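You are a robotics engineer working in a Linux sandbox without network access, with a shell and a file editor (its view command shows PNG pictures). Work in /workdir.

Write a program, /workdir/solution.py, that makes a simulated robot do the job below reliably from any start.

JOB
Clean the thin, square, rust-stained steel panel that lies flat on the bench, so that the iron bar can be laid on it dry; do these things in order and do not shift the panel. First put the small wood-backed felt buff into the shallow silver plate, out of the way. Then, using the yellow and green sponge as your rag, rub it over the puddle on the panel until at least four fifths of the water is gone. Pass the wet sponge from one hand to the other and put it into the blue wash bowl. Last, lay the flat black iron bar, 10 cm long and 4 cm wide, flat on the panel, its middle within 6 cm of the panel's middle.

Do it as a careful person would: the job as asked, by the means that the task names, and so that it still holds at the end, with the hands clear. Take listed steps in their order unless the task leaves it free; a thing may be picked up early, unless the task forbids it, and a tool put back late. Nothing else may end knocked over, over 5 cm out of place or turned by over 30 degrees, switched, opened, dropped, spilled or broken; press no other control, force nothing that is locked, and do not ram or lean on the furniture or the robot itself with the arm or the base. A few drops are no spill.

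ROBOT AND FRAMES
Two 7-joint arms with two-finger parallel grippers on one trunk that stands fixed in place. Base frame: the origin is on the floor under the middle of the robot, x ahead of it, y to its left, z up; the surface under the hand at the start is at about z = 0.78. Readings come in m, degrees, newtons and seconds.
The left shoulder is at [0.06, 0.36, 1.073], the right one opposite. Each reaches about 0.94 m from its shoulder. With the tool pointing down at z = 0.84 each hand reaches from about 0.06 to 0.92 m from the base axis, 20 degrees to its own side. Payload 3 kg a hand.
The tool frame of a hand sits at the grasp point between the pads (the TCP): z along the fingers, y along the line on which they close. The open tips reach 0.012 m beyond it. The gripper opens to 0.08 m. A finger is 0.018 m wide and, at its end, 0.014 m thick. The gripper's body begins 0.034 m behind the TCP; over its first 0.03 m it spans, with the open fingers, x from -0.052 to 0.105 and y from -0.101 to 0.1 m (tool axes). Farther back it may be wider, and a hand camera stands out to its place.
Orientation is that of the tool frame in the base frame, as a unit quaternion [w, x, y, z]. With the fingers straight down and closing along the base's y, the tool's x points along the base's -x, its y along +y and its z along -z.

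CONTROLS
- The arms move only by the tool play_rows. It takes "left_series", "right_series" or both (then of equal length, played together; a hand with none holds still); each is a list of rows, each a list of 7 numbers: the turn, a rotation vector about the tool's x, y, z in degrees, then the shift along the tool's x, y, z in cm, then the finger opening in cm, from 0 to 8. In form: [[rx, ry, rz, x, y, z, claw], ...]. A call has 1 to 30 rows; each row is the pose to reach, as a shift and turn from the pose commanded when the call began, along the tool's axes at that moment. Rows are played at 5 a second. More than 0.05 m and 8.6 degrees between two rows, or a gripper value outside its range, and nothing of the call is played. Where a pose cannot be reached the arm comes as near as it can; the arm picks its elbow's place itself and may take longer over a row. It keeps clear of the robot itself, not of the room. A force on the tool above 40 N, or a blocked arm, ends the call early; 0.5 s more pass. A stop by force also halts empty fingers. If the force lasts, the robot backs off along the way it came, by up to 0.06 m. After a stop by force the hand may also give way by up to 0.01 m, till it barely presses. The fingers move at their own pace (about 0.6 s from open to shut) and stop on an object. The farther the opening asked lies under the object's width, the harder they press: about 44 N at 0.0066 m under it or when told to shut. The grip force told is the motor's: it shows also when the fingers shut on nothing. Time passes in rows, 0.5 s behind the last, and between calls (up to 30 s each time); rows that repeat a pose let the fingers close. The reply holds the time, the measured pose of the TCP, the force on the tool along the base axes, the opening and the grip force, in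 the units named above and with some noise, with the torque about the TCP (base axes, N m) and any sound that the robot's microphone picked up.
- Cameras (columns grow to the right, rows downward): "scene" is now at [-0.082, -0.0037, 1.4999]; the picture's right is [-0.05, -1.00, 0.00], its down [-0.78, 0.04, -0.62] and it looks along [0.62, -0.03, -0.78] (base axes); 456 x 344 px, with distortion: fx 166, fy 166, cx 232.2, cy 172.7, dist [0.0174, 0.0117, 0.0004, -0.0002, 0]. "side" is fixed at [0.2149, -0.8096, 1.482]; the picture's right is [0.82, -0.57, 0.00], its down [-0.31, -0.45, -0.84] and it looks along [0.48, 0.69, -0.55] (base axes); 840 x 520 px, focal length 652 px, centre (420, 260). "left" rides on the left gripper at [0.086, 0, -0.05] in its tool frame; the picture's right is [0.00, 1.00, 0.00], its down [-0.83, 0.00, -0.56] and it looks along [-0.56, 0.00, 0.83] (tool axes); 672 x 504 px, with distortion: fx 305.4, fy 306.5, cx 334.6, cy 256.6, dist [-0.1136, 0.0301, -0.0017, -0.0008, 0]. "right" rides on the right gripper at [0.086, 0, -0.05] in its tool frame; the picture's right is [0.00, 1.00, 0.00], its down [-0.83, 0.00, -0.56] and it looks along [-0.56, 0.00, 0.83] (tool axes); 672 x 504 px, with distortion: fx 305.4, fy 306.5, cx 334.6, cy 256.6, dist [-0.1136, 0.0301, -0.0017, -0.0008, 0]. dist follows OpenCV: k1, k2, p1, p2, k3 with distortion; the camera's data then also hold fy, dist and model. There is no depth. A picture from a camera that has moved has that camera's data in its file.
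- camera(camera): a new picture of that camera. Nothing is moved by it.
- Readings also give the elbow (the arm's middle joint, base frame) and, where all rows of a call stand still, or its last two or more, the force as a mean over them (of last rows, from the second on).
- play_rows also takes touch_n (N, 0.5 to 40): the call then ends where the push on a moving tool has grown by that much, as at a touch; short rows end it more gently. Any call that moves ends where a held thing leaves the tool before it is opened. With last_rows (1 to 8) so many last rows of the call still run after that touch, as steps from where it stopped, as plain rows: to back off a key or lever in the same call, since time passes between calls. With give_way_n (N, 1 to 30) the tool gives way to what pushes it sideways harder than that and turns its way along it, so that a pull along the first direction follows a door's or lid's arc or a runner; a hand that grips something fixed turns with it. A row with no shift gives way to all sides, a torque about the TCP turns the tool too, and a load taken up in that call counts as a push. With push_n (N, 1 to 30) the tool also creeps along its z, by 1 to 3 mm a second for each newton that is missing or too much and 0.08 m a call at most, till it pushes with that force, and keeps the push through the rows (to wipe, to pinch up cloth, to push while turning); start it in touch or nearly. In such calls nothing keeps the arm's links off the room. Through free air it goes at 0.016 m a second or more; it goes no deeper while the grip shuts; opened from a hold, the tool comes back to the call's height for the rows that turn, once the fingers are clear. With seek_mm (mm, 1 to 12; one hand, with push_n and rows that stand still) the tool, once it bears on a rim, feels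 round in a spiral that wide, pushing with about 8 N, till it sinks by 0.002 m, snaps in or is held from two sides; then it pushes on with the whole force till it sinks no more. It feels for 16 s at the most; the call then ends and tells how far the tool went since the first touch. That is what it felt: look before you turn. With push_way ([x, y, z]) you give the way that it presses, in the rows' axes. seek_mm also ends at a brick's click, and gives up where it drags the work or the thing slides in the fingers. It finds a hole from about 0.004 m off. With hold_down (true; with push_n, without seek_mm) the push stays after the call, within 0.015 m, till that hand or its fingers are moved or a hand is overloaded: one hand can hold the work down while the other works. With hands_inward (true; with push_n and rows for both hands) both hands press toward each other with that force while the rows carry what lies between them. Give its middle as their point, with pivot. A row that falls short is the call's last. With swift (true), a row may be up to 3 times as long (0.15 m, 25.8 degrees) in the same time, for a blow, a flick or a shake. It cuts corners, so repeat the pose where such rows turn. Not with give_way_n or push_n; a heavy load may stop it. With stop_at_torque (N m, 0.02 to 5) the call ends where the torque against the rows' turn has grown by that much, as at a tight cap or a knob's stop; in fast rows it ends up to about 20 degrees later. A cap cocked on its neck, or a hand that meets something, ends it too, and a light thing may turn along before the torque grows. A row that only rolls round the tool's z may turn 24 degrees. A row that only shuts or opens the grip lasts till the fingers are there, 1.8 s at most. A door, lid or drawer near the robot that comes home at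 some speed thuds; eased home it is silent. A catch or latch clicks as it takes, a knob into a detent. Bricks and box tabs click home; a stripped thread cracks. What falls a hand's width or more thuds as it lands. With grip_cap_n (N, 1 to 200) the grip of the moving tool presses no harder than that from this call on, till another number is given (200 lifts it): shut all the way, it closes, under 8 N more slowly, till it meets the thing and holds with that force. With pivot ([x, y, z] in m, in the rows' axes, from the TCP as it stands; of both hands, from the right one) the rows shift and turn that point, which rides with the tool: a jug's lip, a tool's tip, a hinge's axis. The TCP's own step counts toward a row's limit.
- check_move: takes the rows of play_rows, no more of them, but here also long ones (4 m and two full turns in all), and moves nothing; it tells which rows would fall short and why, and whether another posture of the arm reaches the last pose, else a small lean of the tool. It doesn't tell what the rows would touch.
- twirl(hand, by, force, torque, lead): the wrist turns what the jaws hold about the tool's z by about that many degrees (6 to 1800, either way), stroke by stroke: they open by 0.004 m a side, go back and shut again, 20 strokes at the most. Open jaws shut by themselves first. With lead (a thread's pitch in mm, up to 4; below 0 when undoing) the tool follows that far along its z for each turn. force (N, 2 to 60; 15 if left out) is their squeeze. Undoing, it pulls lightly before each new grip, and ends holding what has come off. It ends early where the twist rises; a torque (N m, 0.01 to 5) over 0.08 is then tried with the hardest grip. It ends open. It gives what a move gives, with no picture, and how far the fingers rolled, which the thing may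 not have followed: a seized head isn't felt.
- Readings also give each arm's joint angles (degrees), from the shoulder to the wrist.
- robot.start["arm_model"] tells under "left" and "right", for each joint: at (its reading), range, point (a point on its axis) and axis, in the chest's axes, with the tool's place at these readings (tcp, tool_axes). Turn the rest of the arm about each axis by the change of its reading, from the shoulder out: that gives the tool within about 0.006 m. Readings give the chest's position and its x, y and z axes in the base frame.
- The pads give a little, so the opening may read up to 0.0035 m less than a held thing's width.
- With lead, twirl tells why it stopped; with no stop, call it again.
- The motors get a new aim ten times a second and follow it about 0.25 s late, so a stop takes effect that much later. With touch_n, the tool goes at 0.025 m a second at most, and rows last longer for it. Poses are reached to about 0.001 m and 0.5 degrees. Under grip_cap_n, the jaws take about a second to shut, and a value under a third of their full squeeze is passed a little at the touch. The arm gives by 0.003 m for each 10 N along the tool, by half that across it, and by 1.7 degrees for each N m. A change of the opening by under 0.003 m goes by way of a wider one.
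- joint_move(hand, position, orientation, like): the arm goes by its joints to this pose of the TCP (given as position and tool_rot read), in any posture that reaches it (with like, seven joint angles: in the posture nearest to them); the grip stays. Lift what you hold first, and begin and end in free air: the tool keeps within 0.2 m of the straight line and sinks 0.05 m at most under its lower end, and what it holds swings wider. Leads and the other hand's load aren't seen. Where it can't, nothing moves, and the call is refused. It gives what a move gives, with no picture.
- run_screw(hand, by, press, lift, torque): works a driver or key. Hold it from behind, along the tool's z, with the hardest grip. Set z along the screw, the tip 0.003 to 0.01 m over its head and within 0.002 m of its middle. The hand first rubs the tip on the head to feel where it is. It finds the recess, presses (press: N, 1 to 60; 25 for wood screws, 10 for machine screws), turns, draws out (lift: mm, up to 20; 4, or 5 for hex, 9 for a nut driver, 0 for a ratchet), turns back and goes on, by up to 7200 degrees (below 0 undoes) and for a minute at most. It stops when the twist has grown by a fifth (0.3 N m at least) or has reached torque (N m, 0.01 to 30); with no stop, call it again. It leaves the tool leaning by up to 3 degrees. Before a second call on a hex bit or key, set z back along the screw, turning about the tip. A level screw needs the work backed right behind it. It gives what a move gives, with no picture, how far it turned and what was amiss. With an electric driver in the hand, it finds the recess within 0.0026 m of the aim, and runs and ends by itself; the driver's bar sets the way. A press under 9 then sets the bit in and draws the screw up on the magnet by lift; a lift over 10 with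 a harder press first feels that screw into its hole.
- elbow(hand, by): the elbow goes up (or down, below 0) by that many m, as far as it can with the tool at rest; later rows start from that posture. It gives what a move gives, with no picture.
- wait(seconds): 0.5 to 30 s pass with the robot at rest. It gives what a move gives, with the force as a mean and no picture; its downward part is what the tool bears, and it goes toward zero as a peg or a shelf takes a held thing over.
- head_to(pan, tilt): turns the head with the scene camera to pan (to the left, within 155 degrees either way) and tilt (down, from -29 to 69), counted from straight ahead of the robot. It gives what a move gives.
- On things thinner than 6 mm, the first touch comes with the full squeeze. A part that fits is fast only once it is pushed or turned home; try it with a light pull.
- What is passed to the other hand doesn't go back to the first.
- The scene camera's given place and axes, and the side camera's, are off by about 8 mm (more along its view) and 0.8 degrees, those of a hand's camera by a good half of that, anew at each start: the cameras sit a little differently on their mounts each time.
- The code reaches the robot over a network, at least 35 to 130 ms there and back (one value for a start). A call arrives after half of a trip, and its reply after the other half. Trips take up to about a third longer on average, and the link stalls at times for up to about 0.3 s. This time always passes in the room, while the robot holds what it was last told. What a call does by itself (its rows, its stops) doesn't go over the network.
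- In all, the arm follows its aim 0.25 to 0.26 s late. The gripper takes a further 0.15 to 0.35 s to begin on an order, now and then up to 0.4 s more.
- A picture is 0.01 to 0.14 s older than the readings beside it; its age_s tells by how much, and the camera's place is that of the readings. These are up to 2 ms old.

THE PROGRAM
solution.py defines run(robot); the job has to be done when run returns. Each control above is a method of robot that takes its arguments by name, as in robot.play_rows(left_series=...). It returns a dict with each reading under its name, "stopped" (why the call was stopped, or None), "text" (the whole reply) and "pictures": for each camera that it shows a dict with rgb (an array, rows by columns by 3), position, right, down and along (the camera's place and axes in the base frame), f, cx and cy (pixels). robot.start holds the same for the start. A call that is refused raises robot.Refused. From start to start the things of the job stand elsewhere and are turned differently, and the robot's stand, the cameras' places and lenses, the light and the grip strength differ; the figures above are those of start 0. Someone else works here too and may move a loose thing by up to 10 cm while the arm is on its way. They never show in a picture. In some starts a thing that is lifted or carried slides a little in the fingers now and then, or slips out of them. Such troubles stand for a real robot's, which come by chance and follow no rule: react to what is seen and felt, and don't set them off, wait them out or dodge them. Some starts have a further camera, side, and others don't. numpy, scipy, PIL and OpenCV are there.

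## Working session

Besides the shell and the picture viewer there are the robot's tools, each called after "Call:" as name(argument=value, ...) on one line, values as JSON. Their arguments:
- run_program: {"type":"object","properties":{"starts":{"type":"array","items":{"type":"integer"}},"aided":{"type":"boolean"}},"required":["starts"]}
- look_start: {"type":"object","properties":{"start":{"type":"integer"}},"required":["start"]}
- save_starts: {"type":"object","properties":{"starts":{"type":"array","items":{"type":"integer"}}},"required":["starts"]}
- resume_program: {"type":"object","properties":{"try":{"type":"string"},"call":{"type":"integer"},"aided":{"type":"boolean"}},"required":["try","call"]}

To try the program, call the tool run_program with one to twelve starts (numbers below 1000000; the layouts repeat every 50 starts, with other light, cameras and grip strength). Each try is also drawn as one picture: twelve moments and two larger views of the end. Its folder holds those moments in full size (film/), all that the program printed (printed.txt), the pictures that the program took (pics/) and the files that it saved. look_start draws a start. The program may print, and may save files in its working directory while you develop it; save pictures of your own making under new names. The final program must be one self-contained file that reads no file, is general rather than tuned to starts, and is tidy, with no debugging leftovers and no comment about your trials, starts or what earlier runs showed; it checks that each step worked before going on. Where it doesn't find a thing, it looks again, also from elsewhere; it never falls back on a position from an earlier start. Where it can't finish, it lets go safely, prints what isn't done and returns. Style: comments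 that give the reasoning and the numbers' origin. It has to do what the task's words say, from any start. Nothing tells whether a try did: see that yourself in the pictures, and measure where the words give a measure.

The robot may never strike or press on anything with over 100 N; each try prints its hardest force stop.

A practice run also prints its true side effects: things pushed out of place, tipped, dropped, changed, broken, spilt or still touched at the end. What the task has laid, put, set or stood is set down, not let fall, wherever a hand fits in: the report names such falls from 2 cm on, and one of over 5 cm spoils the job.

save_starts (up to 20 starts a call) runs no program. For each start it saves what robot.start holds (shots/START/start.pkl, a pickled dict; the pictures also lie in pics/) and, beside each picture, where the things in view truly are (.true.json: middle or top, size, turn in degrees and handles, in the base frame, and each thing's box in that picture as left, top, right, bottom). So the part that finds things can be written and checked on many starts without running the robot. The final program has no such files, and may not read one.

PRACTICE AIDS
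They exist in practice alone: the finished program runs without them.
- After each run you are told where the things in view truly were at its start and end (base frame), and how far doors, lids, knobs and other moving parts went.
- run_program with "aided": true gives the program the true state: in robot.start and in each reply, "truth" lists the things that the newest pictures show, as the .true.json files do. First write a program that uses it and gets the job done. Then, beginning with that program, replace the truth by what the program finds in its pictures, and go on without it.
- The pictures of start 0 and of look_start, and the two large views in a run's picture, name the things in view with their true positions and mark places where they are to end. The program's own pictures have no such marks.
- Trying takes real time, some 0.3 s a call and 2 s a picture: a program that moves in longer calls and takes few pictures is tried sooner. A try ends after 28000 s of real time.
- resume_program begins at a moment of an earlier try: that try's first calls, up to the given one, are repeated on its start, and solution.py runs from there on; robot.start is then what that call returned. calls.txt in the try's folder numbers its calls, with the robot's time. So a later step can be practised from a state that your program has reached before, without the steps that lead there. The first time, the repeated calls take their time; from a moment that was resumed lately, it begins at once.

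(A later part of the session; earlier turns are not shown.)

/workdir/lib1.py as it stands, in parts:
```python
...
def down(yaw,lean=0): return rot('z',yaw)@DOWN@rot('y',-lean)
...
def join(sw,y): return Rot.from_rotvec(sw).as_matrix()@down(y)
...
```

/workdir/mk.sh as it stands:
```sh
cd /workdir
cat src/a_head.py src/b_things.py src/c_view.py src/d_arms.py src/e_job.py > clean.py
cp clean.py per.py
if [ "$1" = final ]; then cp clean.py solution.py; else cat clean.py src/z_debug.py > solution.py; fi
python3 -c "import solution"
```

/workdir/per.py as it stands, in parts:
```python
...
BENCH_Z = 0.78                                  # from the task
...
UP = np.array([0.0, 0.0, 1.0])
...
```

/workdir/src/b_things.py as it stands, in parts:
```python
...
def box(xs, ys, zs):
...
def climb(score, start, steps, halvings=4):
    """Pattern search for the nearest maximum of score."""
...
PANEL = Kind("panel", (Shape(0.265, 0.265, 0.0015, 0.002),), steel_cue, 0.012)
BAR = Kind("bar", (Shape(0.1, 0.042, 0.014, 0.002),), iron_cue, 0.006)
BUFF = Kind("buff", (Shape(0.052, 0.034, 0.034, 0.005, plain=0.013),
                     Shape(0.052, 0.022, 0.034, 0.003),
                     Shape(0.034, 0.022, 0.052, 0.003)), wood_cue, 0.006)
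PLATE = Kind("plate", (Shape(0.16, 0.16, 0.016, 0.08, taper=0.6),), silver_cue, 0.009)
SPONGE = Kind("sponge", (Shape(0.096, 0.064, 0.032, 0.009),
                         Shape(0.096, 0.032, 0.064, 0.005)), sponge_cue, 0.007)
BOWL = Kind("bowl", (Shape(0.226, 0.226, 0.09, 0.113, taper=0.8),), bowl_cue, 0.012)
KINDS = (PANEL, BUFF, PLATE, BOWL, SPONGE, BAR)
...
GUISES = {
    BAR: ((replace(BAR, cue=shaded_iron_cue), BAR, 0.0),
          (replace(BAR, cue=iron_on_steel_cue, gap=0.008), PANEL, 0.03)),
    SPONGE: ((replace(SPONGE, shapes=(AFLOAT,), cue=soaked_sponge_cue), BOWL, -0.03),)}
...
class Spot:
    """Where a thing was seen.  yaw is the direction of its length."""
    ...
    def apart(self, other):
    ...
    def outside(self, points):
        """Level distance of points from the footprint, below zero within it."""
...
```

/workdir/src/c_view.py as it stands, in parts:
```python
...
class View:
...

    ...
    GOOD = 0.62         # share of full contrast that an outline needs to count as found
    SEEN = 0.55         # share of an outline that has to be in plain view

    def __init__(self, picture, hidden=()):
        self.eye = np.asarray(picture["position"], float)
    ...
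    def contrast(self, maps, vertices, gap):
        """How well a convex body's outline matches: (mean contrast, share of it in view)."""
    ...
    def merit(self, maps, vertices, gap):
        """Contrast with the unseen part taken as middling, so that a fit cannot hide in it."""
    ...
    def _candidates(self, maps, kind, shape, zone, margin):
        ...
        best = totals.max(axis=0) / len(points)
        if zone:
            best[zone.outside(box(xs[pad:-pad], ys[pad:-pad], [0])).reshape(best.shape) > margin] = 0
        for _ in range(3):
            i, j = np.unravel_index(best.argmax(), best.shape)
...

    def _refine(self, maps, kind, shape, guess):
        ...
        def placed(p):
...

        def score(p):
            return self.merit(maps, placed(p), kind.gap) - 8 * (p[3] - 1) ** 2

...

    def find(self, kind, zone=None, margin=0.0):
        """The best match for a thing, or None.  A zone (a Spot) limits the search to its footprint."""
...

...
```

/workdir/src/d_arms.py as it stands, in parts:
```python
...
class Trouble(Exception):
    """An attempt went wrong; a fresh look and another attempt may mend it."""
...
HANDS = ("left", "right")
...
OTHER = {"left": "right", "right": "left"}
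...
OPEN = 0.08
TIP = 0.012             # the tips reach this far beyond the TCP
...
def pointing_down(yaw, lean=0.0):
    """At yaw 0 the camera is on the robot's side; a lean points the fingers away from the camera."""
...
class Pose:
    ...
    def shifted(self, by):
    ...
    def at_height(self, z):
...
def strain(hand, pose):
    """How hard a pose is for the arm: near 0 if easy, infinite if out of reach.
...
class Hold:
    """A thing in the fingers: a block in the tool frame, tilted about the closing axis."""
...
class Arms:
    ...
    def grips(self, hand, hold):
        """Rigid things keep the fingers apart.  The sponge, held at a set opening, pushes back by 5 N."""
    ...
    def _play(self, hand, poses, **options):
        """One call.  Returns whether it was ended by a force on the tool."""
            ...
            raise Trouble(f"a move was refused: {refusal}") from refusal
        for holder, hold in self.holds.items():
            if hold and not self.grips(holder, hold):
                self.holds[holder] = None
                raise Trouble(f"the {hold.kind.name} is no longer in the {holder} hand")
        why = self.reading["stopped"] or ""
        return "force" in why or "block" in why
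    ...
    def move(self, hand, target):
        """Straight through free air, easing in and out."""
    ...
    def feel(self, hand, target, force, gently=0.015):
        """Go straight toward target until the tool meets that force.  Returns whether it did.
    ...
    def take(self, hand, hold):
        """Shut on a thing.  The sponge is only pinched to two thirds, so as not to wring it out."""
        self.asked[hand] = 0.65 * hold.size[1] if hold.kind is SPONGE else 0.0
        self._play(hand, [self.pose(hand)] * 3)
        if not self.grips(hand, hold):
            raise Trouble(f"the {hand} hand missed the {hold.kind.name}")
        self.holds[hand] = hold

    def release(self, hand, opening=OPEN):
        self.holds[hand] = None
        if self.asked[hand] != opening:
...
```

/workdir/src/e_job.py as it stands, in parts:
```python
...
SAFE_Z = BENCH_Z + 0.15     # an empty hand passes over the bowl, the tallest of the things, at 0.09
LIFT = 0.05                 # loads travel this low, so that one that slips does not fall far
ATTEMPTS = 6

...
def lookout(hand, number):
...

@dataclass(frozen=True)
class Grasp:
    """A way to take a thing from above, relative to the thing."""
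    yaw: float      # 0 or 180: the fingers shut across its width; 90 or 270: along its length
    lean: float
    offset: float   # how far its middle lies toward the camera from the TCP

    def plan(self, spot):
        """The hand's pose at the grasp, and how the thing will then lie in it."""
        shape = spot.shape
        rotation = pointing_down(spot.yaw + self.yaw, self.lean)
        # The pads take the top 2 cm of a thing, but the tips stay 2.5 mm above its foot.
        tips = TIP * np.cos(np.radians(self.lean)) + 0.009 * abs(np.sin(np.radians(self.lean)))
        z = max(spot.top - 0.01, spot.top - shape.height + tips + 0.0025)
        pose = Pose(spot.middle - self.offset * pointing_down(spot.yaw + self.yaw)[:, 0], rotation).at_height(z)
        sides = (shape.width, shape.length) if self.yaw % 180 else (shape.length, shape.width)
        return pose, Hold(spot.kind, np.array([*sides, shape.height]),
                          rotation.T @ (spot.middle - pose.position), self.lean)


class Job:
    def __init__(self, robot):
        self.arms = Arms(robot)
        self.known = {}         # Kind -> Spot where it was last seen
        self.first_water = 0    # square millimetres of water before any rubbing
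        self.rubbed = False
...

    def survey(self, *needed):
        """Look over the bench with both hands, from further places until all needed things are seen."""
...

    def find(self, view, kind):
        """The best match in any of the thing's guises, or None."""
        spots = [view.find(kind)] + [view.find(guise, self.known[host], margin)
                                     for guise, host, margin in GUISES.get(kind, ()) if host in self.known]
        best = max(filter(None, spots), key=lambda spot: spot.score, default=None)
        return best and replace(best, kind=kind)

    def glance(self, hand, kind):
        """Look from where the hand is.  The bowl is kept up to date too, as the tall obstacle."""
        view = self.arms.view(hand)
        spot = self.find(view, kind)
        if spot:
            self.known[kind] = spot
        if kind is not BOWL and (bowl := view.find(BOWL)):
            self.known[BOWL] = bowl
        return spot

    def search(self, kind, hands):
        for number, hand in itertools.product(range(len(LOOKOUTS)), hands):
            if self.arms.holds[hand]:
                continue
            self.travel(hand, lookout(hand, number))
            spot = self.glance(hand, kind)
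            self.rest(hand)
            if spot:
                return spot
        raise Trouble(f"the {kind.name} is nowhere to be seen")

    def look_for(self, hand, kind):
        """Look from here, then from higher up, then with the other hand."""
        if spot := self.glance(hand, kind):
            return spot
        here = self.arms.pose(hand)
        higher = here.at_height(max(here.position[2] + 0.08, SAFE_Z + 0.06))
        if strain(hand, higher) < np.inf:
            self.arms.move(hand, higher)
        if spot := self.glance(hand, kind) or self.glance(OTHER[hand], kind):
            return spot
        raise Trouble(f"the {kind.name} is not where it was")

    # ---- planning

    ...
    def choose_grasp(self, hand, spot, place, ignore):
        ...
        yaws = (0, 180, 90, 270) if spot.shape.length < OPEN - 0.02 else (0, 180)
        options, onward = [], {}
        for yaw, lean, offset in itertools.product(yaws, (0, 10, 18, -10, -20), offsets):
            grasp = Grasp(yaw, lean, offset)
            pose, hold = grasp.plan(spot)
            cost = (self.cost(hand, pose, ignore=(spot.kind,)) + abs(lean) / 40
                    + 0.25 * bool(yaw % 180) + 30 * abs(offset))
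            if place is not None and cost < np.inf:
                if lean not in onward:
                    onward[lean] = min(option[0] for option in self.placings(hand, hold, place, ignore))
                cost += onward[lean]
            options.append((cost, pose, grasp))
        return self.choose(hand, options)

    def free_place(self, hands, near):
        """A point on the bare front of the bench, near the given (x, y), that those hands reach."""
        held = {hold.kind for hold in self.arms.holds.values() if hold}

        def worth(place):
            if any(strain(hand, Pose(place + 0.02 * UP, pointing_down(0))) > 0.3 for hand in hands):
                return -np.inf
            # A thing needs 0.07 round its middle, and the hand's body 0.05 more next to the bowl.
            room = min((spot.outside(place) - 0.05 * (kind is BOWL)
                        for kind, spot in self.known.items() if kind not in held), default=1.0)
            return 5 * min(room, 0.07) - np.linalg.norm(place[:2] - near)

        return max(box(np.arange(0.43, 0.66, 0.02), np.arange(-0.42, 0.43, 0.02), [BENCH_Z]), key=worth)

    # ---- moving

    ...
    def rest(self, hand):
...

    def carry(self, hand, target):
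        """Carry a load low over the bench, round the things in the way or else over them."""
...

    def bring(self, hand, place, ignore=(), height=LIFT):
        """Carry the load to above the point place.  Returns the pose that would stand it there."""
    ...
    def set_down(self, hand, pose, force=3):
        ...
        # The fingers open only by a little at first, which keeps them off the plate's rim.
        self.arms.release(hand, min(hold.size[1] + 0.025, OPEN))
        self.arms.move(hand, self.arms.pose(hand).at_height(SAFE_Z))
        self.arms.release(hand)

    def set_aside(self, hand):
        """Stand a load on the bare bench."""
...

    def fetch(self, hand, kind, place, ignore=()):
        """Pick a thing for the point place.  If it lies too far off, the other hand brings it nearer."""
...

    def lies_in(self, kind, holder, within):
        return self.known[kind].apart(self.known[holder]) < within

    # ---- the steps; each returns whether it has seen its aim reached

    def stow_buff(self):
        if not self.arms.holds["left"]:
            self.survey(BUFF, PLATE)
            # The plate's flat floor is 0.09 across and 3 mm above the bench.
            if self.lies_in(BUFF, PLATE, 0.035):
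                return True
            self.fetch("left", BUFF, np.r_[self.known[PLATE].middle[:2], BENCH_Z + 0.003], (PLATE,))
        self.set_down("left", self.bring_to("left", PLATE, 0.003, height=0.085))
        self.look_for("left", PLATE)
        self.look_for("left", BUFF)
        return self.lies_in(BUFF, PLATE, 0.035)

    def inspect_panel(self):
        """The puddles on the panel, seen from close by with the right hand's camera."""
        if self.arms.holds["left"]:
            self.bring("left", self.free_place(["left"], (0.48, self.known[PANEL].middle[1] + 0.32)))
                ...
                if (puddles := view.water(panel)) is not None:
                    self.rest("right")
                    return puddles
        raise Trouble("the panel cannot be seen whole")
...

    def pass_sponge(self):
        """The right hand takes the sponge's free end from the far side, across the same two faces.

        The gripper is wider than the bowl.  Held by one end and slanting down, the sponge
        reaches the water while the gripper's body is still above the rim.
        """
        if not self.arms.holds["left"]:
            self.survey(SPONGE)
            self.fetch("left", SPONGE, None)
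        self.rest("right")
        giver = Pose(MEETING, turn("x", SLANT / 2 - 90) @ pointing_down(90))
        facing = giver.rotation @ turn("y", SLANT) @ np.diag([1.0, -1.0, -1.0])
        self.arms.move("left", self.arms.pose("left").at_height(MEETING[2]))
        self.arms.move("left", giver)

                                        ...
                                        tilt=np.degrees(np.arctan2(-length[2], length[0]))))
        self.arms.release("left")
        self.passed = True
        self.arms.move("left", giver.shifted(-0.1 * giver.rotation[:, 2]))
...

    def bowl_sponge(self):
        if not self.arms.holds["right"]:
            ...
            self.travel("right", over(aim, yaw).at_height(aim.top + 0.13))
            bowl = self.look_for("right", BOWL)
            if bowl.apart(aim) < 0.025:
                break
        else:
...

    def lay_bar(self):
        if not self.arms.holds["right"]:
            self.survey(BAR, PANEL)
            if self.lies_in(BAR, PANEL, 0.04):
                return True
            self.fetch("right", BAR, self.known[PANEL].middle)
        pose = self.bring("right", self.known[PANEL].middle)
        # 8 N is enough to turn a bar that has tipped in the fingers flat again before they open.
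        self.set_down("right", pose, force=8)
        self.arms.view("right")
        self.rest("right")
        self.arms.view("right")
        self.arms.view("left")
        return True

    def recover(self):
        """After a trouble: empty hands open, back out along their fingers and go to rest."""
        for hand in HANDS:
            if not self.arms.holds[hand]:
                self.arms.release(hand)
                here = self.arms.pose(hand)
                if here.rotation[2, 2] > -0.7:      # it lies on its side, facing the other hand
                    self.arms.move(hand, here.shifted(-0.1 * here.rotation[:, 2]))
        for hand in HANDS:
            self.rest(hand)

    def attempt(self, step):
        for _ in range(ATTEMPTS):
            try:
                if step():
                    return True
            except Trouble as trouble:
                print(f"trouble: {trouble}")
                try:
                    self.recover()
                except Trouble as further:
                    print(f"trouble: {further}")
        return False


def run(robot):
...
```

View /tmp/a.png

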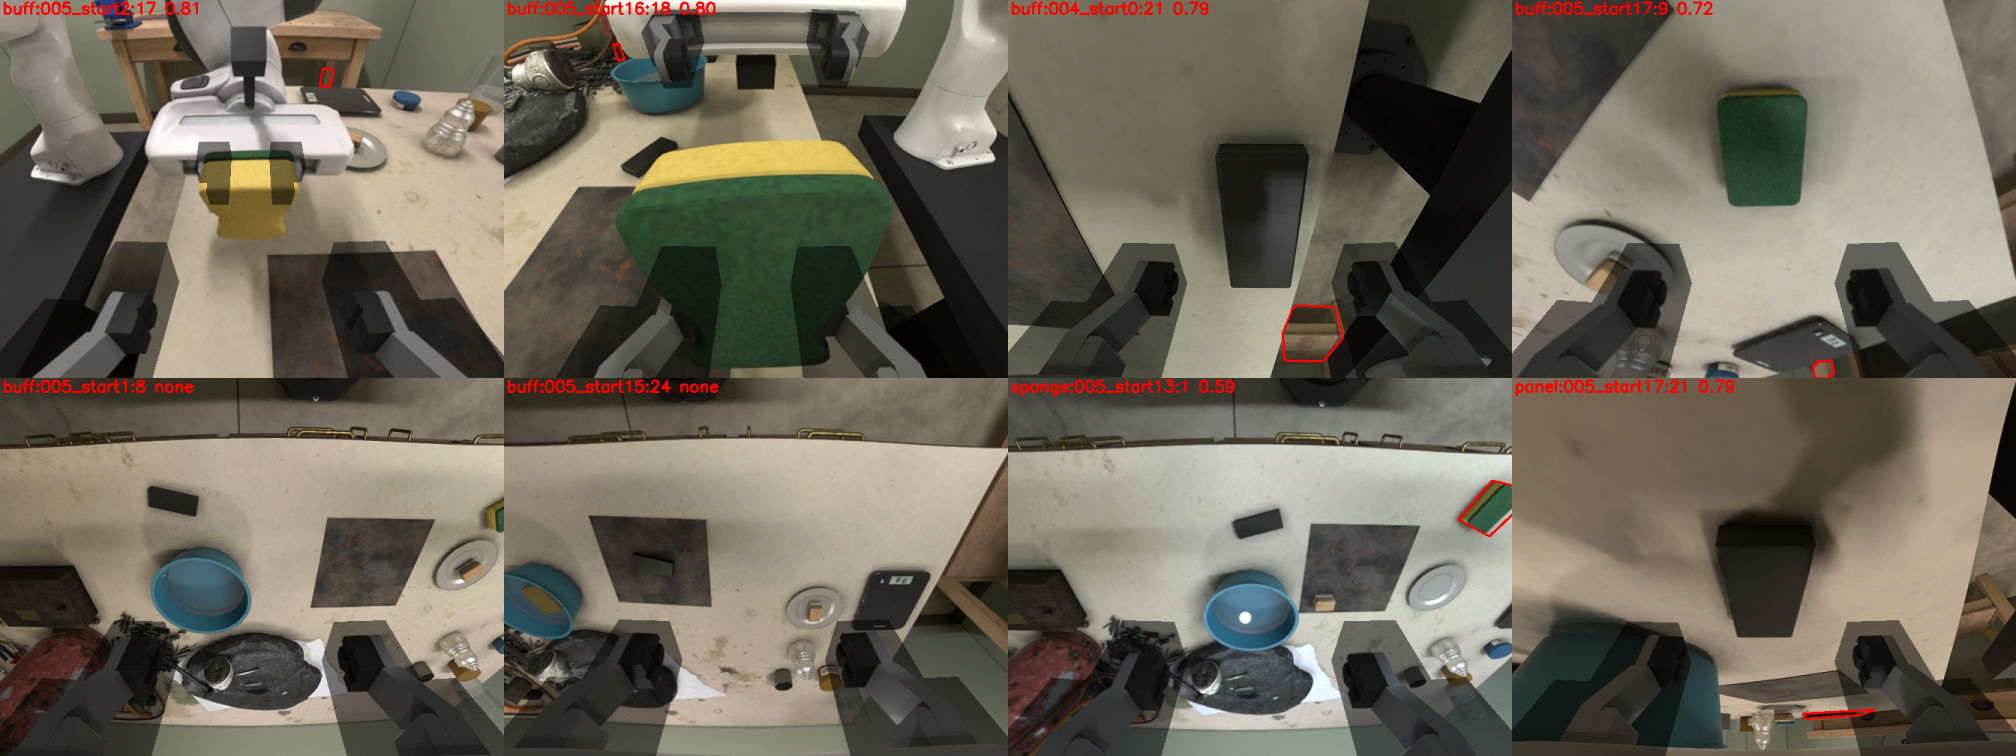

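```bash
cd /workdir && python3 - <<'EOF'
s=open('src/c_view.py').read()
old=s[s.index("        def score(p):\n            return self.merit(maps, placed(p)"):s.index("    def find(self, kind, zone")]
new='''        def score(p, gap=kind.gap):
            return self.merit(maps, placed(p), gap) - 8 * (p[3] - 1) ** 2

        # Seen aslant, a side adds to the top face and the guess is rough.  So the place is
        # settled first, with a wide gap, and the yaw is then tried all round once more.
        p = climb(lambda xy: score((*xy, guess[2], 1.0), 2 * kind.gap), guess[:2], [kind.gap] * 2, halvings=2)
        starts = [(*p, guess[2] + more, 1.0) for more in range(0, 1 if shape.is_round else 180, 15)]
        yaw_step = 0.0 if shape.is_round else np.degrees(2 * kind.gap / shape.length)
        p = climb(score, max(starts, key=score), (kind.gap, kind.gap, yaw_step, 0.04))
        mean, seen = self.contrast(maps, placed(p), kind.gap)
        if mean < self.GOOD or seen < self.SEEN:
            return None
        return Spot(kind, shape, np.array([p[0], p[1], z]), p[2], score(p))

'''
s=s.replace(old,new)
s=s.replace('''        if zone:
            best[zone.outside(box(xs[pad:-pad], ys[pad:-pad], [0])).reshape(best.shape) > margin] = 0
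''','''        places = box(xs[pad:-pad], ys[pad:-pad], [shape.foot]).reshape(rows, columns, 3)
        # At a grazing angle, things far behind the bench would pass for things on it.
        sight = self.eye - places
        best[sight[..., 2] < np.sin(np.radians(self.STEEP)) * np.linalg.norm(sight, axis=-1)] = 0
        if zone:
            best[zone.outside(places) > margin] = 0
''')
s=s.replace('''    SEEN = 0.55         # share of an outline that has to be in plain view
''','''    SEEN = 0.55         # share of an outline that has to be in plain view
    STEEP = 25          # least angle between a line of sight and the bench
''')
open('src/c_view.py','w').write(s)
EOF
sh mk.sh && time M=5 python3 ev2.py buff,sponge,bar,plate,bowl,panel
```

```text
== buff {'ok': 178, 'none': 130, 'FALSE': 9, 'miss': 15, 'bad': 7}
  d 0-0.16 n16 score min/5%/med 0.93 0.96 1.00 err rms 4.5 max 8 yaw 0.6
  d 0.16-0.3 n45 score min/5%/med 0.96 0.98 1.00 err rms 3.5 max 6 yaw 1.0
  d 0.3-0.7 n88 score min/5%/med 0.76 0.86 0.94 err rms 8.9 max 20 yaw 2.0
  d 0.7-2 n29 score min/5%/med 0.68 0.84 0.94 err rms 14.5 max 32 yaw 3.0
  FALSE 004_start0:21 sc 0.80 d 0.66 e -418 -353 yaw 86 sh0 [0.32 0.05 0.8 ]
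  FALSE 005_start13:22 sc 0.74 d 0.63 e -360 -93 yaw -25 sh1 [0.3  0.11 0.8 ]
  FALSE 005_start9:8 sc 0.70 d 0.85 e -464 -89 yaw 1 sh0 [0.36 0.11 0.8 ]
  FALSE 005_start15:23 sc 0.68 d 1.00 e -51 -748 yaw -69 sh0 [ 0.7  -0.28  0.8 ]
  FALSE 005_start15:19 sc 0.68 d 1.00 e -51 -748 yaw -70 sh0 [ 0.7  -0.28  0.8 ]
  bad 005_start4:13 sc 0.99 d 0.58 e 22 19 yaw -1 sh0 [0.85 0.25 0.8 ]
  bad 005_start4:14 sc 0.99 d 0.58 e 22 20 yaw -1 sh0 [0.85 0.25 0.8 ]
  bad 005_start4:25 sc 0.99 d 0.45 e 23 28 yaw -0 sh0 [0.85 0.26 0.8 ]
  bad 005_start4:26 sc 0.98 d 0.87 e 25 22 yaw 1 sh0 [0.85 0.25 0.8 ]
  bad 005_start4:10 sc 0.96 d 0.87 e 26 22 yaw 3 sh0 [0.85 0.25 0.8 ]
  miss 005_start1:14 sc 0.00 d 0.50 e 0 0 yaw 0 sh0 [0.62 0.28 0.8 ]
  miss 004_start0:22 sc 0.00 d 0.53 e 0 0 yaw 0 sh0 [0.73 0.41 0.8 ]
  miss 005_start7:14 sc 0.00 d 0.55 e 0 0 yaw 0 sh0 [0.65 0.32 0.8 ]
  miss 005_start15:22 sc 0.00 d 0.56 e 0 0 yaw 0 sh0 [0.75 0.47 0.8 ]
  miss 005_start2:17 sc 0.00 d 0.58 e 0 0 yaw 0 sh0 [0.68 0.35 0.8 ]
== sponge {'ok': 122, 'none': 198, 'FALSE': 15, 'bad': 2, 'miss': 2}
  d 0-0.16 n13 score min/5%/med 0.90 0.95 1.00 err rms 3.8 max 5 yaw 1.1
  d 0.16-0.3 n41 score min/5%/med 0.75 0.99 1.00 err rms 5.2 max 13 yaw 1.2
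  d 0.3-0.7 n54 score min/5%/med 0.85 0.98 1.00 err rms 7.4 max 18 yaw 0.8
  d 0.7-2 n14 score min/5%/med 0.71 0.72 0.97 err rms 9.6 max 16 yaw 3.3
  FALSE 005_start15:14 sc 0.65 d 0.20 e 8 101 yaw 0 sh0 [0.47 0.14 0.8 ]
  FALSE 005_start4:16 sc 0.64 d 0.20 e -0 104 yaw -2 sh0 [0.46 0.14 0.8 ]
  FALSE 005_start16:19 sc 0.64 d 0.20 e 6 106 yaw -4 sh0 [0.47 0.14 0.8 ]
  FALSE 005_start5:14 sc 0.64 d 0.20 e -3 100 yaw 0 sh0 [0.46 0.14 0.8 ]
  FALSE 005_start13:14 sc 0.63 d 0.20 e -5 99 yaw 0 sh0 [0.46 0.14 0.8 ]
  bad 005_start13:1 sc 0.58 d 0.70 e 1 -21 yaw 1 sh1 [0.44 0.2  0.81]
  bad 005_start13:8 sc 0.58 d 0.70 e -0 -23 yaw 0 sh1 [0.43 0.2  0.81]
  miss 005_start9:20 sc 0.00 d 0.39 e 0 0 yaw 0 sh0 [ 0.7  -0.46  0.81]
  miss 005_start2:23 sc 0.00 d 0.40 e 0 0 yaw 0 sh0 [ 0.62 -0.45  0.81]
== bar {'ok': 149, 'FALSE': 25, 'none': 154, 'miss': 8, 'bad': 3}
  d 0-0.16 n10 score min/5%/med 0.72 0.84 0.99 err rms 3.4 max 5 yaw 0.7
  d 0.16-0.3 n31 score min/5%/med 0.88 0.92 0.98 err rms 5.7 max 14 yaw 0.8
  d 0.3-0.7 n102 score min/5%/med 0.66 0.81 1.00 err rms 8.7 max 20 yaw 1.1
  d 0.7-2 n6 score min/5%/med 1.00 1.00 1.00 err rms 13.8 max 15 yaw 0.5
  FALSE 005_start16:8 sc 0.71 d 0.31 e 60 97 yaw -60 sh0 [ 0.71 -0.16  0.79]
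  FALSE 005_start7:6 sc 0.68 d 0.54 e 143 354 yaw -76 sh0 [0.69 0.22 0.79]
  FALSE 005_start11:2 sc 0.68 d 0.36 e 332 -79 yaw -71 sh0 [ 0.74 -0.07  0.79]
  FALSE 005_start7:5 sc 0.68 d 0.54 e 147 362 yaw -55 sh0 [0.69 0.23 0.79]
  FALSE 005_start4:11 sc 0.65 d 0.59 e 134 321 yaw -48 sh0 [0.54 0.06 0.79]
  bad 005_start7:21 sc 0.93 d 0.14 e -6 -9 yaw -0 sh0 [ 0.54 -0.14  0.79]
  bad 005_start17:21 sc 0.87 d 0.13 e -8 -7 yaw 0 sh0 [ 0.44 -0.4   0.79]
  bad 005_start2:24 sc 0.83 d 0.12 e 10 -5 yaw 1 sh0 [ 0.41 -0.29  0.79]
  miss 005_start7:13 sc 0.00 d 0.34 e 0 0 yaw 0 sh0 [ 0.55 -0.14  0.79]
  miss 005_start9:13 sc 0.00 d 0.42 e 0 0 yaw 0 sh0 [ 0.56 -0.24  0.79]
  miss 005_start4:15 sc 0.00 d 0.42 e 0 0 yaw 0 sh0 [ 0.4  -0.26  0.79]
  miss 005_start15:13 sc 0.00 d 0.44 e 0 0 yaw 0 sh0 [ 0.4  -0.28  0.79]
  miss 005_start2:16 sc 0.00 d 0.45 e 0 0 yaw 0 sh0 [ 0.4  -0.28  0.79]
== plate {'ok': 168, 'none': 160, 'miss': 11}
  d 0.16-0.3 n39 score min/5%/med 0.84 0.86 0.99 err rms 5.1 max 9 yaw 0.0
  d 0.3-0.7 n81 score min/5%/med 0.62 0.70 0.97 err rms 10.4 max 22 yaw 0.0
  d 0.7-2 n48 score min/5%/med 0.72 0.73 0.93 err rms 14.7 max 23 yaw 0.0
  miss 004_start0:22 sc 0.00 d 0.54 e 0 0 yaw 0 sh0 [0.74 0.4  0.79]
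  miss 005_start7:14 sc 0.00 d 0.55 e 0 0 yaw 0 sh0 [0.65 0.32 0.79]
  miss 005_start15:22 sc 0.00 d 0.57 e 0 0 yaw 0 sh0 [0.75 0.48 0.79]
  miss 005_start2:17 sc 0.00 d 0.59 e 0 0 yaw 0 sh0 [0.69 0.35 0.79]
  miss 005_start5:14 sc 0.00 d 0.61 e 0 0 yaw 0 sh0 [0.53 0.43 0.79]
== bowl {'none': 208, 'ok': 125, 'FALSE': 1, 'bad': 5}
  d 0.16-0.3 n37 score min/5%/med 0.82 0.82 1.00 err rms 4.9 max 12 yaw 0.0
  d 0.3-0.7 n80 score min/5%/med 0.66 0.74 0.91 err rms 10.5 max 22 yaw 0.0
  d 0.7-2 n8 score min/5%/med 0.79 0.79 0.81 err rms 6.3 max 9 yaw 0.0
  FALSE 005_start11:13 sc 0.72 d 0.51 e 25 -43 yaw 0 sh0 [ 0.66 -0.4   0.82]
  bad 005_start7:16 sc 0.99 d 0.25 e -15 1 yaw 0 sh0 [ 0.6  -0.33  0.82]
  bad 005_start7:17 sc 0.99 d 0.25 e -15 1 yaw 0 sh0 [ 0.6  -0.33  0.82]
  bad 005_start15:13 sc 0.88 d 0.48 e 21 -23 yaw 0 sh0 [ 0.71 -0.3   0.82]
  bad 005_start13:13 sc 0.87 d 0.50 e 16 -19 yaw 0 sh0 [ 0.71 -0.33  0.82]
  bad 005_start3:13 sc 0.86 d 0.64 e 14 -24 yaw 0 sh0 [ 0.66 -0.52  0.82]
== panel {'ok': 165, 'none': 159, 'FALSE': 10, 'bad': 4, 'miss': 1}
  d 0.16-0.3 n16 score min/5%/med 0.72 0.74 0.80 err rms 6.0 max 10 yaw 0.8
  d 0.3-0.7 n149 score min/5%/med 0.62 0.80 0.98 err rms 8.8 max 19 yaw 0.5
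  FALSE 005_start9:9 sc 0.60 d 0.49 e 126 686 yaw 1 sh0 [0.8  0.64 0.78]
  FALSE 005_start1:17 sc 0.58 d 0.50 e 364 -315 yaw 25 sh0 [ 0.98 -0.31  0.78]
  FALSE 005_start1:16 sc 0.58 d 0.50 e 364 -315 yaw 25 sh0 [ 0.98 -0.31  0.78]
  FALSE 005_start5:17 sc 0.58 d 0.54 e 417 -350 yaw 40 sh0 [ 0.99 -0.35  0.78]
  FALSE 005_start11:17 sc 0.58 d 0.48 e 356 -580 yaw -22 sh0 [ 0.98 -0.58  0.78]
  bad 005_start7:12 sc 0.97 d 0.36 e -16 4 yaw 0 sh0 [0.6  0.05 0.78]
  bad 005_start7:11 sc 0.96 d 0.36 e -16 4 yaw 0 sh0 [0.6  0.05 0.78]
  bad 005_start7:14 sc 0.78 d 0.38 e 8 16 yaw 0 sh0 [0.63 0.07 0.78]
  bad 005_start13:20 sc 0.55 d 0.40 e 8 17 yaw 1 sh0 [ 0.63 -0.03  0.78]
  miss 005_start17:20 sc 0.00 d 0.53 e 0 0 yaw 0 sh0 [ 0.61 -0.04  0.78]
real	8m24.251s
user	16m16.081s
sys	0m6.179s
```

```bash
cd /workdir && python3 - <<'EOF'
s=open('src/d_arms.py').read()
old=s[s.index("        for holder, hold in self.holds.items():\n            if hold and not"):s.index('        why = self.reading["stopped"]')]
s=s.replace(old,'''        lost = {holder: hold for holder, hold in self.holds.items() if hold and not self.grips(holder, hold)}
        if lost:
            self.holds.update(dict.fromkeys(lost))
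            raise Trouble(", ".join(f"the {hold.kind.name} is not in the {holder} hand"
                                    for holder, hold in lost.items()))
''')
old=s[s.index("        self._play(hand, [self.pose(hand)] * 3)"):s.index("    def release(")]
s=s.replace(old,'''        self.holds[hand] = hold
        self._play(hand, [self.pose(hand)] * 3)

''')
open('src/d_arms.py','w').write(s)

s=open('src/e_job.py').read()
def rep(a,b):
    global s
    assert s.count(a)==1,(s.count(a),a)
    s=s.replace(a,b)
def between(a,b,new):
    global s
    i=s.index(a); j=s.index(b,i); s=s[:i]+new+s[j:]
rep('''LIFT = 0.05                 # loads travel this low, so that one that slips does not fall far
''','''LIFT = 0.045                # loads travel this low, so that one that slips does not fall far
SURE = 0.8                  # clutter, wood and shadows match an outline less well than this
''')
between("@dataclass(frozen=True)\nclass Grasp","class Job:",'''@dataclass(frozen=True)
class Grasp:
    """A way to take a thing from above, relative to the thing."""
    yaw: float      # 0 or 180: the fingers shut across its width; 90 or 270: along its length
    lean: float
    offset: float   # how far its middle lies toward the camera from the TCP
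    depth: float    # of the TCP under its top

    def plan(self, spot):
        """The hand's pose at the grasp, and how the thing will then lie in it."""
        shape = spot.shape
        rotation = pointing_down(spot.yaw + self.yaw, self.lean)
        # The tips stay 2.5 mm above the thing's foot.
        tips = TIP * np.cos(np.radians(self.lean)) + 0.009 * abs(np.sin(np.radians(self.lean)))
        z = max(spot.top - self.depth, shape.foot + tips + 0.0025)
        pose = Pose(spot.middle - self.offset * pointing_down(spot.yaw + self.yaw)[:, 0], rotation).at_height(z)
        sides = (shape.width, shape.length) if self.yaw % 180 else (shape.length, shape.width)
        return pose, Hold(spot.kind, np.array([*sides, shape.height]),
                          rotation.T @ (spot.middle - pose.position), self.lean)


''')
rep('''        self.first_water = 0 ''','''        self.stood = set()      # kinds that were set down by hand since they were last taken
        self.first_water = 0 ''')
between("    def survey(self","    # ---- planning",'''    def find(self, view, kind):
        """The best match in any of the thing's guises, or None."""
        spots = [view.find(kind)] + [view.find(guise, self.known[host], margin)
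                                     for guise, host, margin in GUISES.get(kind, ()) if host in self.known]
        best = max(filter(None, spots), key=lambda spot: spot.score, default=None)
        return best and replace(best, kind=kind)

    def survey(self, *needed):
        """Look over the bench with both hands, and from further places until the needed things are sure."""
        for hand in HANDS:
            self.free(hand)
        ranks = {}
        for number, hand in itertools.product(range(len(LOOKOUTS)), HANDS):
            if number and all(kind in ranks and self.known[kind].score >= SURE for kind in needed):
                return
            self.travel(hand, lookout(hand, number))
            view = self.arms.view(hand)
            self.rest(hand)
            for kind in needed if number else KINDS:
                if spot := self.find(view, kind):
                    # Of two clear sightings the nearer is the more exact.
                    rank = min(spot.score, SURE + 0.08) - 0.1 * np.linalg.norm(spot.middle - view.eye)
                    if rank > ranks.get(kind, 0):
                        self.known[kind], ranks[kind] = spot, rank
        if unseen := [kind.name for kind in needed if kind not in ranks]:
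            raise Trouble(f"nowhere to be seen: {', '.join(unseen)}")

    def glance(self, hand, kinds):
        """Look from where the hand is.  Returns those of the kinds that were not seen."""
        view = self.arms.view(hand)
        # The bowl is always kept up to date, as the tall obstacle.
        if BOWL not in kinds and (bowl := view.find(BOWL)) and bowl.score >= SURE:
            self.known[BOWL] = bowl
        unseen = []
        for kind in kinds:
            spot = self.find(view, kind)
            # A weak match is believed only within the 0.1 by which a thing may have been moved.
            if spot and (spot.score >= SURE or spot.apart(self.known[kind]) < 0.12):
                self.known[kind] = spot
            else:
                unseen.append(kind)
        return unseen

    def look_for(self, hand, *kinds):
        """Look from here, then from higher up, then with the other hand."""
        if unseen := self.glance(hand, kinds):
            here = self.arms.pose(hand)
            higher = here.at_height(max(here.position[2] + 0.08, SAFE_Z + 0.06))
            if strain(hand, higher) < np.inf:
                self.arms.move(hand, higher)
            for viewer in (hand, OTHER[hand]):
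                unseen = unseen and self.glance(viewer, unseen)
        if unseen:
            raise Trouble(f"the {unseen[0].name} is not where it was")
        return self.known[kinds[0]]

''')
between("        options, onward = [], {}","            if place is not None and cost",'''        # The pads take the top 2 cm; 6 mm less keeps the tips above the plate's rim, where that is near.
        depths = (0.01, 0.004)
        options, onward = [], {}
        for yaw, lean, offset, depth in itertools.product(yaws, (0, 10, 18, -10, -20), offsets, depths):
            grasp = Grasp(yaw, lean, offset, depth)
            pose, hold = grasp.plan(spot)
            cost = (self.cost(hand, pose, ignore=(spot.kind,)) + abs(lean) / 40
                    + 0.25 * bool(yaw % 180) + 30 * abs(offset) + 45 * (depths[0] - depth))
''')
rep('''    def carry(self, hand, target):''','''    def free(self, hand):
        """Stand any load on the bare bench, and take the hand to its place of rest."""
        if self.arms.holds[hand]:
            place = self.free_place([hand], self.arms.pose(hand).position[:2])
            self.set_down(hand, self.bring(hand, place))
        self.rest(hand)

    def carry(self, hand, target):''')
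between('''        pose, hold = grasp.plan(spot)
        self.arms.move(hand, pose.at_height(spot.top + TIP + 0.012))''',"    def bring(self",'''        pose, hold = grasp.plan(spot)
        self.straddle(hand, pose, spot.top)
        self.stood.discard(kind)
        self.arms.take(hand, hold)
        self.arms.move(hand, self.arms.pose(hand).shifted(LIFT * UP))

    def straddle(self, hand, pose, top):
        """Lower the open fingers round a thing whose top is at that height.

        The sponge leaves 8 mm a side, which the camera's error can use up.  So a finger
        that comes down on the thing is tried again a little to either side.
        """
        for aside in (0.0, 0.007, -0.007):
            aim = pose.shifted(aside * pose.rotation[:, 1])
            self.arms.move(hand, aim.at_height(top + TIP + 0.012))
            if not self.arms.feel(hand, aim, 3, gently=0.008):
                return
            here = self.arms.pose(hand)
            if here.position[2] < aim.position[2] + 0.004:      # that was the bench
                self.arms.move(hand, here.shifted(0.002 * UP))
                return
            self.arms.move(hand, here.at_height(top + TIP + 0.012))
        raise Trouble(f"a finger of the {hand} hand keeps coming down on something")

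''')
rep('''        self.arms.release(hand, min(hold.size[1] + 0.025, OPEN))
''','''        self.arms.release(hand, min(hold.size[1] + 0.025, OPEN))
        self.stood.add(hold.kind)
        self.known[hold.kind] = replace(self.known[hold.kind], middle=self.arms.pose(hand).place(hold.middle))
''')
between("    def set_aside(self","    def fetch(self","")
between("    def lies_in(self","    def inspect_panel",'''    def lies_in(self, kind, holder, within):
        return self.known[kind].apart(self.known[holder]) < within

    # ---- the steps; each returns whether it has seen its aim reached

    def stow_buff(self):
        # The plate's flat floor is 0.09 across and 3 mm above the bench.
        within, floor = 0.035, 0.003
        if not self.arms.holds["left"]:
            self.survey(BUFF, PLATE)
            # One that has merely fallen into the plate is taken up again and set down.
            if BUFF in self.stood and self.lies_in(BUFF, PLATE, within):
                return True
            self.fetch("left", BUFF, np.r_[self.known[PLATE].middle[:2], BENCH_Z + floor], (PLATE,))
        # From 0.085 up, the camera sees the whole plate past the buff.
        self.set_down("left", self.bring_to("left", PLATE, floor, height=0.085))
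        self.look_for("left", PLATE, BUFF)
        return self.lies_in(BUFF, PLATE, within)

''')
rep('''    def pass_sponge(self):
        """The right hand takes the sponge's free end from the far side, across the same two faces.
''','''    def meet(self):
        """The right hand takes the sponge's free end from the far side, across the same two faces.
''')
rep('''        if not self.arms.holds["left"]:
            self.survey(SPONGE)
            self.fetch("left", SPONGE, None)
        self.rest("right")
''','''        self.rest("right")
''')
between('''        self.arms.release("left")
        self.passed = True''',"    def bowl_sponge",'''
    def pass_sponge(self):
        # Once the right hand has had the sponge, it never goes back to the left.
        if not (self.passed or self.arms.holds["right"]):
            if not self.arms.holds["left"]:
                self.survey(SPONGE)
                self.fetch("left", SPONGE, None)
            self.meet()
        self.arms.release("left")
        self.passed = True
        self.withdraw()
        return True

''')
rep('''        self.look_for("right", BOWL)
        self.look_for("right", SPONGE)
''','''        self.known[SPONGE] = replace(self.known[SPONGE], middle=bowl.middle)
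        self.look_for("right", BOWL, SPONGE)
''')
i=s.index("    def lay_bar(self)")
s=s[:i]+'''    def lay_bar(self):
        within = 0.04       # the task's 0.06, less the cameras' error
        if not self.arms.holds["right"]:
            self.survey(BAR, PANEL)
            if BAR in self.stood and self.lies_in(BAR, PANEL, within):
                return True
            self.fetch("right", BAR, self.known[PANEL].middle)
        # 8 N is enough to turn a bar that has tipped in the fingers flat again before they open.
        self.set_down("right", self.bring("right", self.known[PANEL].middle), force=8)
        self.survey(BAR, PANEL)
        return self.lies_in(BAR, PANEL, within)

    def keep_in_place(self):
        """The job has to hold at the end: what the last survey shows well off its place is put back."""
        return ((self.lies_in(BUFF, PLATE, 0.08) or self.stow_buff())
                and (self.lies_in(SPONGE, BOWL, 0.12) or self.bowl_sponge()))

    # ---- troubles

    def withdraw(self):
        """Empty hands open, back out along their fingers and go to rest."""
        for hand in HANDS:
            if not self.arms.holds[hand]:
                self.arms.release(hand)
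                here = self.arms.pose(hand)
                if here.rotation[2, 2] > -0.7:      # it lies on its side, facing the other hand
                    self.arms.move(hand, here.shifted(-0.1 * here.rotation[:, 2]))
        for hand in HANDS:
            self.rest(hand)

    def recover(self, let_go):
        """Withdraw the empty hands.  With let_go, loads are stood on the bench as well."""
        try:
            self.withdraw()
            if let_go:
                for hand in HANDS:
                    self.free(hand)
        except Trouble as trouble:
            print(f"trouble: {trouble}")

    def attempt(self, step):
        for number in range(ATTEMPTS):
            try:
                if step():
                    return True
            except Trouble as trouble:
                print(f"trouble: {trouble}")
                # A grasp that has failed three times over is given up for a new one.
                self.recover(let_go=number % 3 == 2)
        return False


def run(robot):
    job = Job(robot)
    steps = [("put the buff into the plate", job.stow_buff),
             ("wipe up the puddle", job.dry_panel),
             ("pass the sponge to the other hand", job.pass_sponge),
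             ("put the sponge into the bowl", job.bowl_sponge),
             ("lay the bar on the panel", job.lay_bar),
             ("see that buff and sponge are still in place", job.keep_in_place)]
    while steps and job.attempt(steps[0][1]):
        print("done:", steps.pop(0)[0])
    job.recover(let_go=True)
    for name, _ in steps:
        print("NOT DONE:", name)
'''
open('src/e_job.py','w').write(s)
EOF
sh mk.sh && cat runs/005_start2/log.txt | sed -n '88,150p' | cut -c1-220
```

```text
105.8 left n17 [] [0.479, 0.2764, 0.8522] F[0.5, 0.2, -0.4] w0.0432 g6.1 j[-12, 6, 22, 151, -6, 23, -14]  
109.0 right n13 [] [0.5546, -0.1269, 1.0415] F[0.0, 0.3, -0.2] w0.0799 g0.1 j[8, 2, 17, 121, -1, 57, 26]  
   see#15 right panel [ 0.625 -0.048  0.781] yaw 0 sc 0.96 sh0 d 0.36 ERR [5. 2.]
112.5 right n12 [] [0.3796, -0.3002, 1.2] F[0.0, 0.3, -0.4] w0.0799 g0.0 j[5, -43, 4, 138, 3, 85, 8]  
>>> water on the panel: 0.0 of 24.4 cm2
>>> done: wipe up the puddle
114.5 left n7 [] [0.4779, 0.2767, 0.9396] F[-0.2, -0.3, 0.4] w0.0432 g6.5 j[-11, -9, 23, 150, 6, 38, -23]  
118.3 left n16 [] [0.4688, 0.1637, 0.9403] F[-0.7, -0.5, 0.4] w0.0432 g5.6 j[-3, -4, 20, 148, 64, 44, -4]  
122.4 left n17 [] [0.46, 0.0499, 0.9398] F[-1.2, 0.2, 0.0] w0.0432 g6.3 j[-6, 11, 25, 143, 100, 66, 25]  
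128.2 right n26 [] [0.4603, -0.0681, 0.9955] F[-1.3, 0.2, -0.4] w0.0799 g0.0 j[16, 1, 0, 146, 97, 70, 34]  
   inhand nominal [ 8. -0.  6.] 0 fit [-6. -0. 10.] 2 true [ 8. -0.  8.]
130.4 right n5 [] [0.4591, -0.0066, 0.9723] F[0.1, 0.3, -0.7] w0.0799 g0.2 j[21, 7, 5, 142, 105, 66, 31]  
132.7 right n8 [('touch_n', 4)] [0.4604, 0.0276, 0.9637] F[0.2, 0.8, 0.8] w0.0799 g0.2 j[23, 11, 7, 138, 109, 63, 30]  
134.3 right n3 [] [0.4602, 0.0274, 0.9635] F[-0.4, -0.5, -0.1] w0.0419 g5.0 j[23, 11, 7, 138, 109, 63, 30]  
136.4 left n2 [] [0.4599, 0.0499, 0.9399] F[0.5, 0.2, -0.2] w0.0797 g0.1 j[-6, 11, 25, 143, 100, 66, 25]  
138.3 left n6 [] [0.4597, 0.1474, 0.9607] F[1.3, 0.9, -0.1] w0.0797 g0.3 j[-13, 4, 18, 148, 88, 76, 28]  
144.1 left n26 [] [0.3809, 0.2995, 1.2006] F[-0.3, -0.4, -0.1] w0.0797 g0.1 j[-15, -45, 18, 137, 12, 87, -3]  
>>> done: pass the sponge to the other hand
   check every row is in reach
150.1 right n26 [] [0.6246, -0.4556, 1.002] F[1.9, 0.1, -0.6] w0.0425 g5.6 j[4, 9, -13, 118, 2, 54, -11]  
   see#18 right bowl [ 0.641 -0.45   0.825] yaw 0 sc 0.84 sh0 d 0.25 ERR [3. 0.]
152.2 right n6 [] [0.6124, -0.4493, 0.9302] F[0.5, -0.3, -0.2] w0.0425 g4.9 j[3, 13, -12, 125, 4, 43, -12]  
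157.1 right n21 [('touch_n', 3)] [0.6105, -0.4505, 0.8405] F[0.5, -0.7, -0.2] w0.0425 g5.8 j[3, 24, -12, 126, 10, 32, -16]  
158.7 right n2 [] [0.6106, -0.4502, 0.8406] F[-0.3, -0.2, -0.2] w0.0795 g0.1 j[3, 24, -12, 126, 9, 32, -16]  
160.9 right n8 [] [0.6114, -0.449, 0.9993] F[0.1, 0.3, -0.2] w0.0795 g0.0 j[5, 7, -14, 122, 2, 52, -11]  
   see#19 right bowl [ 0.642 -0.45   0.825] yaw 0 sc 0.98 sh0 d 0.25 ERR [4. 0.]
   see#20 right sponge [ 0.643 -0.45   0.796] yaw 2 sc 0.81 sh0 d 0.28 ERR [18. -0.]
   see#20 right bowl [ 0.642 -0.45   0.825] yaw 0 sc 0.98 sh0 d 0.25 ERR [4. 0.]
>>> done: put the sponge into the bowl
165.6 right n14 [] [0.3796, -0.3004, 1.2001] F[-0.3, -0.5, -0.1] w0.0795 g0.0 j[11, -43, 0, 138, 0, 85, 10]  
   see#21 left panel [ 0.615 -0.049  0.781] yaw 0 sc 0.99 sh0 d 0.67 ERR [-5.  1.]
   see#22 right panel [ 0.63  -0.045  0.781] yaw 0 sc 0.99 sh0 d 0.63 ERR [9. 5.]
   see#21 left buff [0.685 0.351 0.797] yaw 145 sc 0.92 sh0 d 0.60 ERR [0. 3.]
   see#22 right buff [0.702 0.375 0.797] yaw 154 sc 0.95 sh0 d 0.91 ERR [17. 27.]
   see#21 left plate [0.684 0.347 0.788] yaw 0 sc 0.99 sh0 d 0.61 ERR [-8.  0.]
   see#22 right plate [0.703 0.363 0.788] yaw 0 sc 0.82 sh0 d 0.91 ERR [11. 16.]
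   see#21 left sponge none
   see#22 right sponge none
   see#21 left bowl none
   see#22 right bowl [ 0.651 -0.454  0.825] yaw 0 sc 0.91 sh0 d 0.58 ERR [13. -4.]
   see#21 left bar none
   see#22 right bar [ 0.403 -0.286  0.787] yaw 155 sc 0.99 sh0 d 0.48 ERR [ 5. -2.]
   check every row is in reach
172.1 right n12 [] [0.4039, -0.2867, 0.9306] F[0.6, 0.0, 0.4] w0.0795 g0.1 j[6, -20, 6, 164, 4, 36, 34]  
   see#23 right bar [ 0.406 -0.291  0.787] yaw 155 sc 0.92 sh0 d 0.21 ERR [ 8. -7.]
   see#23 right bowl none
174.4 right n6 [] [0.4056, -0.2918, 0.8306] F[-0.1, -0.5, 0.1] w0.0795 g0.1 j[4, 1, 7, 164, -1, 15, 37]  
   see#24 right bar [ 0.407 -0.292  0.787] yaw 155 sc 0.73 sh0 d 0.13 ERR [ 9. -8.]
   see#24 right bowl none
176.2 right n3 [] [0.4079, -0.293, 0.8181] F[0.4, -0.4, 0.5] w0.0795 g0.0 j[4, 4, 7, 164, -3, 12, 38]  
178.4 right n8 [('touch_n', 3)] [0.4067, -0.2924, 0.7942] F[-0.4, -0.1, -0.1] w0.0795 g0.1 j[4, 10, 5, 163, -5, 7, 40]  
180.7 right n3 [] [0.4067, -0.2923, 0.7943] F[0.7, -1.2, 0.1] w0.0417 g36.1 j[5, 10, 5, 163, -5, 7, 40]  
182.4 right n5 [] [0.407, -0.2913, 0.8451] F[-0.3, 0.5, -4.7] w0.0417 g35.9 j[3, -2, 8, 165, 0, 18, 37]  
   check every row is in reach
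186.8 right n18 [] [0.6289, -0.0452, 0.8459] F[-1.4, -0.2, -4.7] w0.0417 g35.8 j[15, 36, 15, 104, -13, 42, 22]  
188.0 right n3 [] [0.6291, -0.0441, 0.8297] F[-0.1, -0.3, -5.1] w0.0417 g36.4 j[16, 37, 14, 104, -14, 40, 22]  
191.3 right n16 [('touch_n', 8)] [0.6298, -0.0455, 0.7958] F[0.1, 0.0, -3.2] w0.0417 g36.0 j[16, 41, 13, 103, -14, 38, 23] stopped in row 13 (right hand): the force on the tool changed by as much as was asked; the comman
192.8 right n2 [] [0.6298, -0.0454, 0.7958] F[-0.6, 0.0, 0.7] w0.0667 g0.2 j[16, 41, 13, 103, -14, 38, 23]  
194.8 right n7 [] [0.6305, -0.0452, 0.929] F[0.8, -0.1, 0.1] w0.0667 g0.0 j[14, 28, 16, 103, -10, 51, 20]  
196.2 right n2 [] [0.6305, -0.0451, 0.9289] F[1.2, -0.7, 0.2] w0.0799 g0.0 j[14, 28, 16, 103, -10, 51, 20]  
200.7 right n18 [] [0.3786, -0.3007, 1.202] F[-0.2, -0.4, -0.4] w0.0799 g0.1 j[4, -43, 5, 138, 3, 85, 7]  
>>> done: lay the bar on the panel
```

```bash
cd /workdir && grep -h inhand runs/00[45]*/log.txt; python3 pick.py 0.5 005_start2:16,17 005_start4:15,16 005_start7:13,14 005_start13:13,14 005_start15:13,14 005_start1:13,14
```

```text
   inhand nominal [8. 0. 6.] 0 fit [8. 0. 6.] 0 true [11.  0.  8.]
   inhand nominal [ 8. -0.  6.] 0 fit [ 9. -0.  8.] -1 true [ 5. -0.  9.]
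   inhand nominal [8. 0. 6.] 0 fit [ 1.  0. -2.] 1 true [11. -0.  6.]
   inhand nominal [8. 0. 6.] 0 fit [ 7.  0. 12.] -3 true [ 6. -1.  7.]
   inhand nominal [8. 0. 6.] 0 fit [ 8.  0. 13.] 0 true [5. 1. 9.]
   inhand nominal [ 8. -0.  6.] 0 fit [-2. -0.  6.] 0 true [11. -0.  8.]
   inhand nominal [ 8. -0.  6.] 0 fit [ 9. -0.  8.] -4 true [ 9. -0.  8.]
   inhand nominal [ 8. -0.  6.] 0 fit [-6. -0. 10.] 2 true [ 8. -0.  8.]
   inhand nominal [8. 0. 6.] 0 fit [8. 0. 6.] -4 true [9. 0. 5.]
   inhand nominal [ 8. -0.  6.] 0 fit [ 8. -0. 11.] -3 true [10. -1.  6.]
   inhand nominal [ 8. -0.  6.] 0 fit [ 9. -0. 10.] -2 true [5. 0. 7.]
   inhand nominal [8. 0. 6.] 0 fit [5. 0. 7.] -13 true [3. 1. 9.]
   inhand nominal [8. 0. 6.] 0 fit [-6.  0.  0.] 1 true [2. 0. 7.]
```

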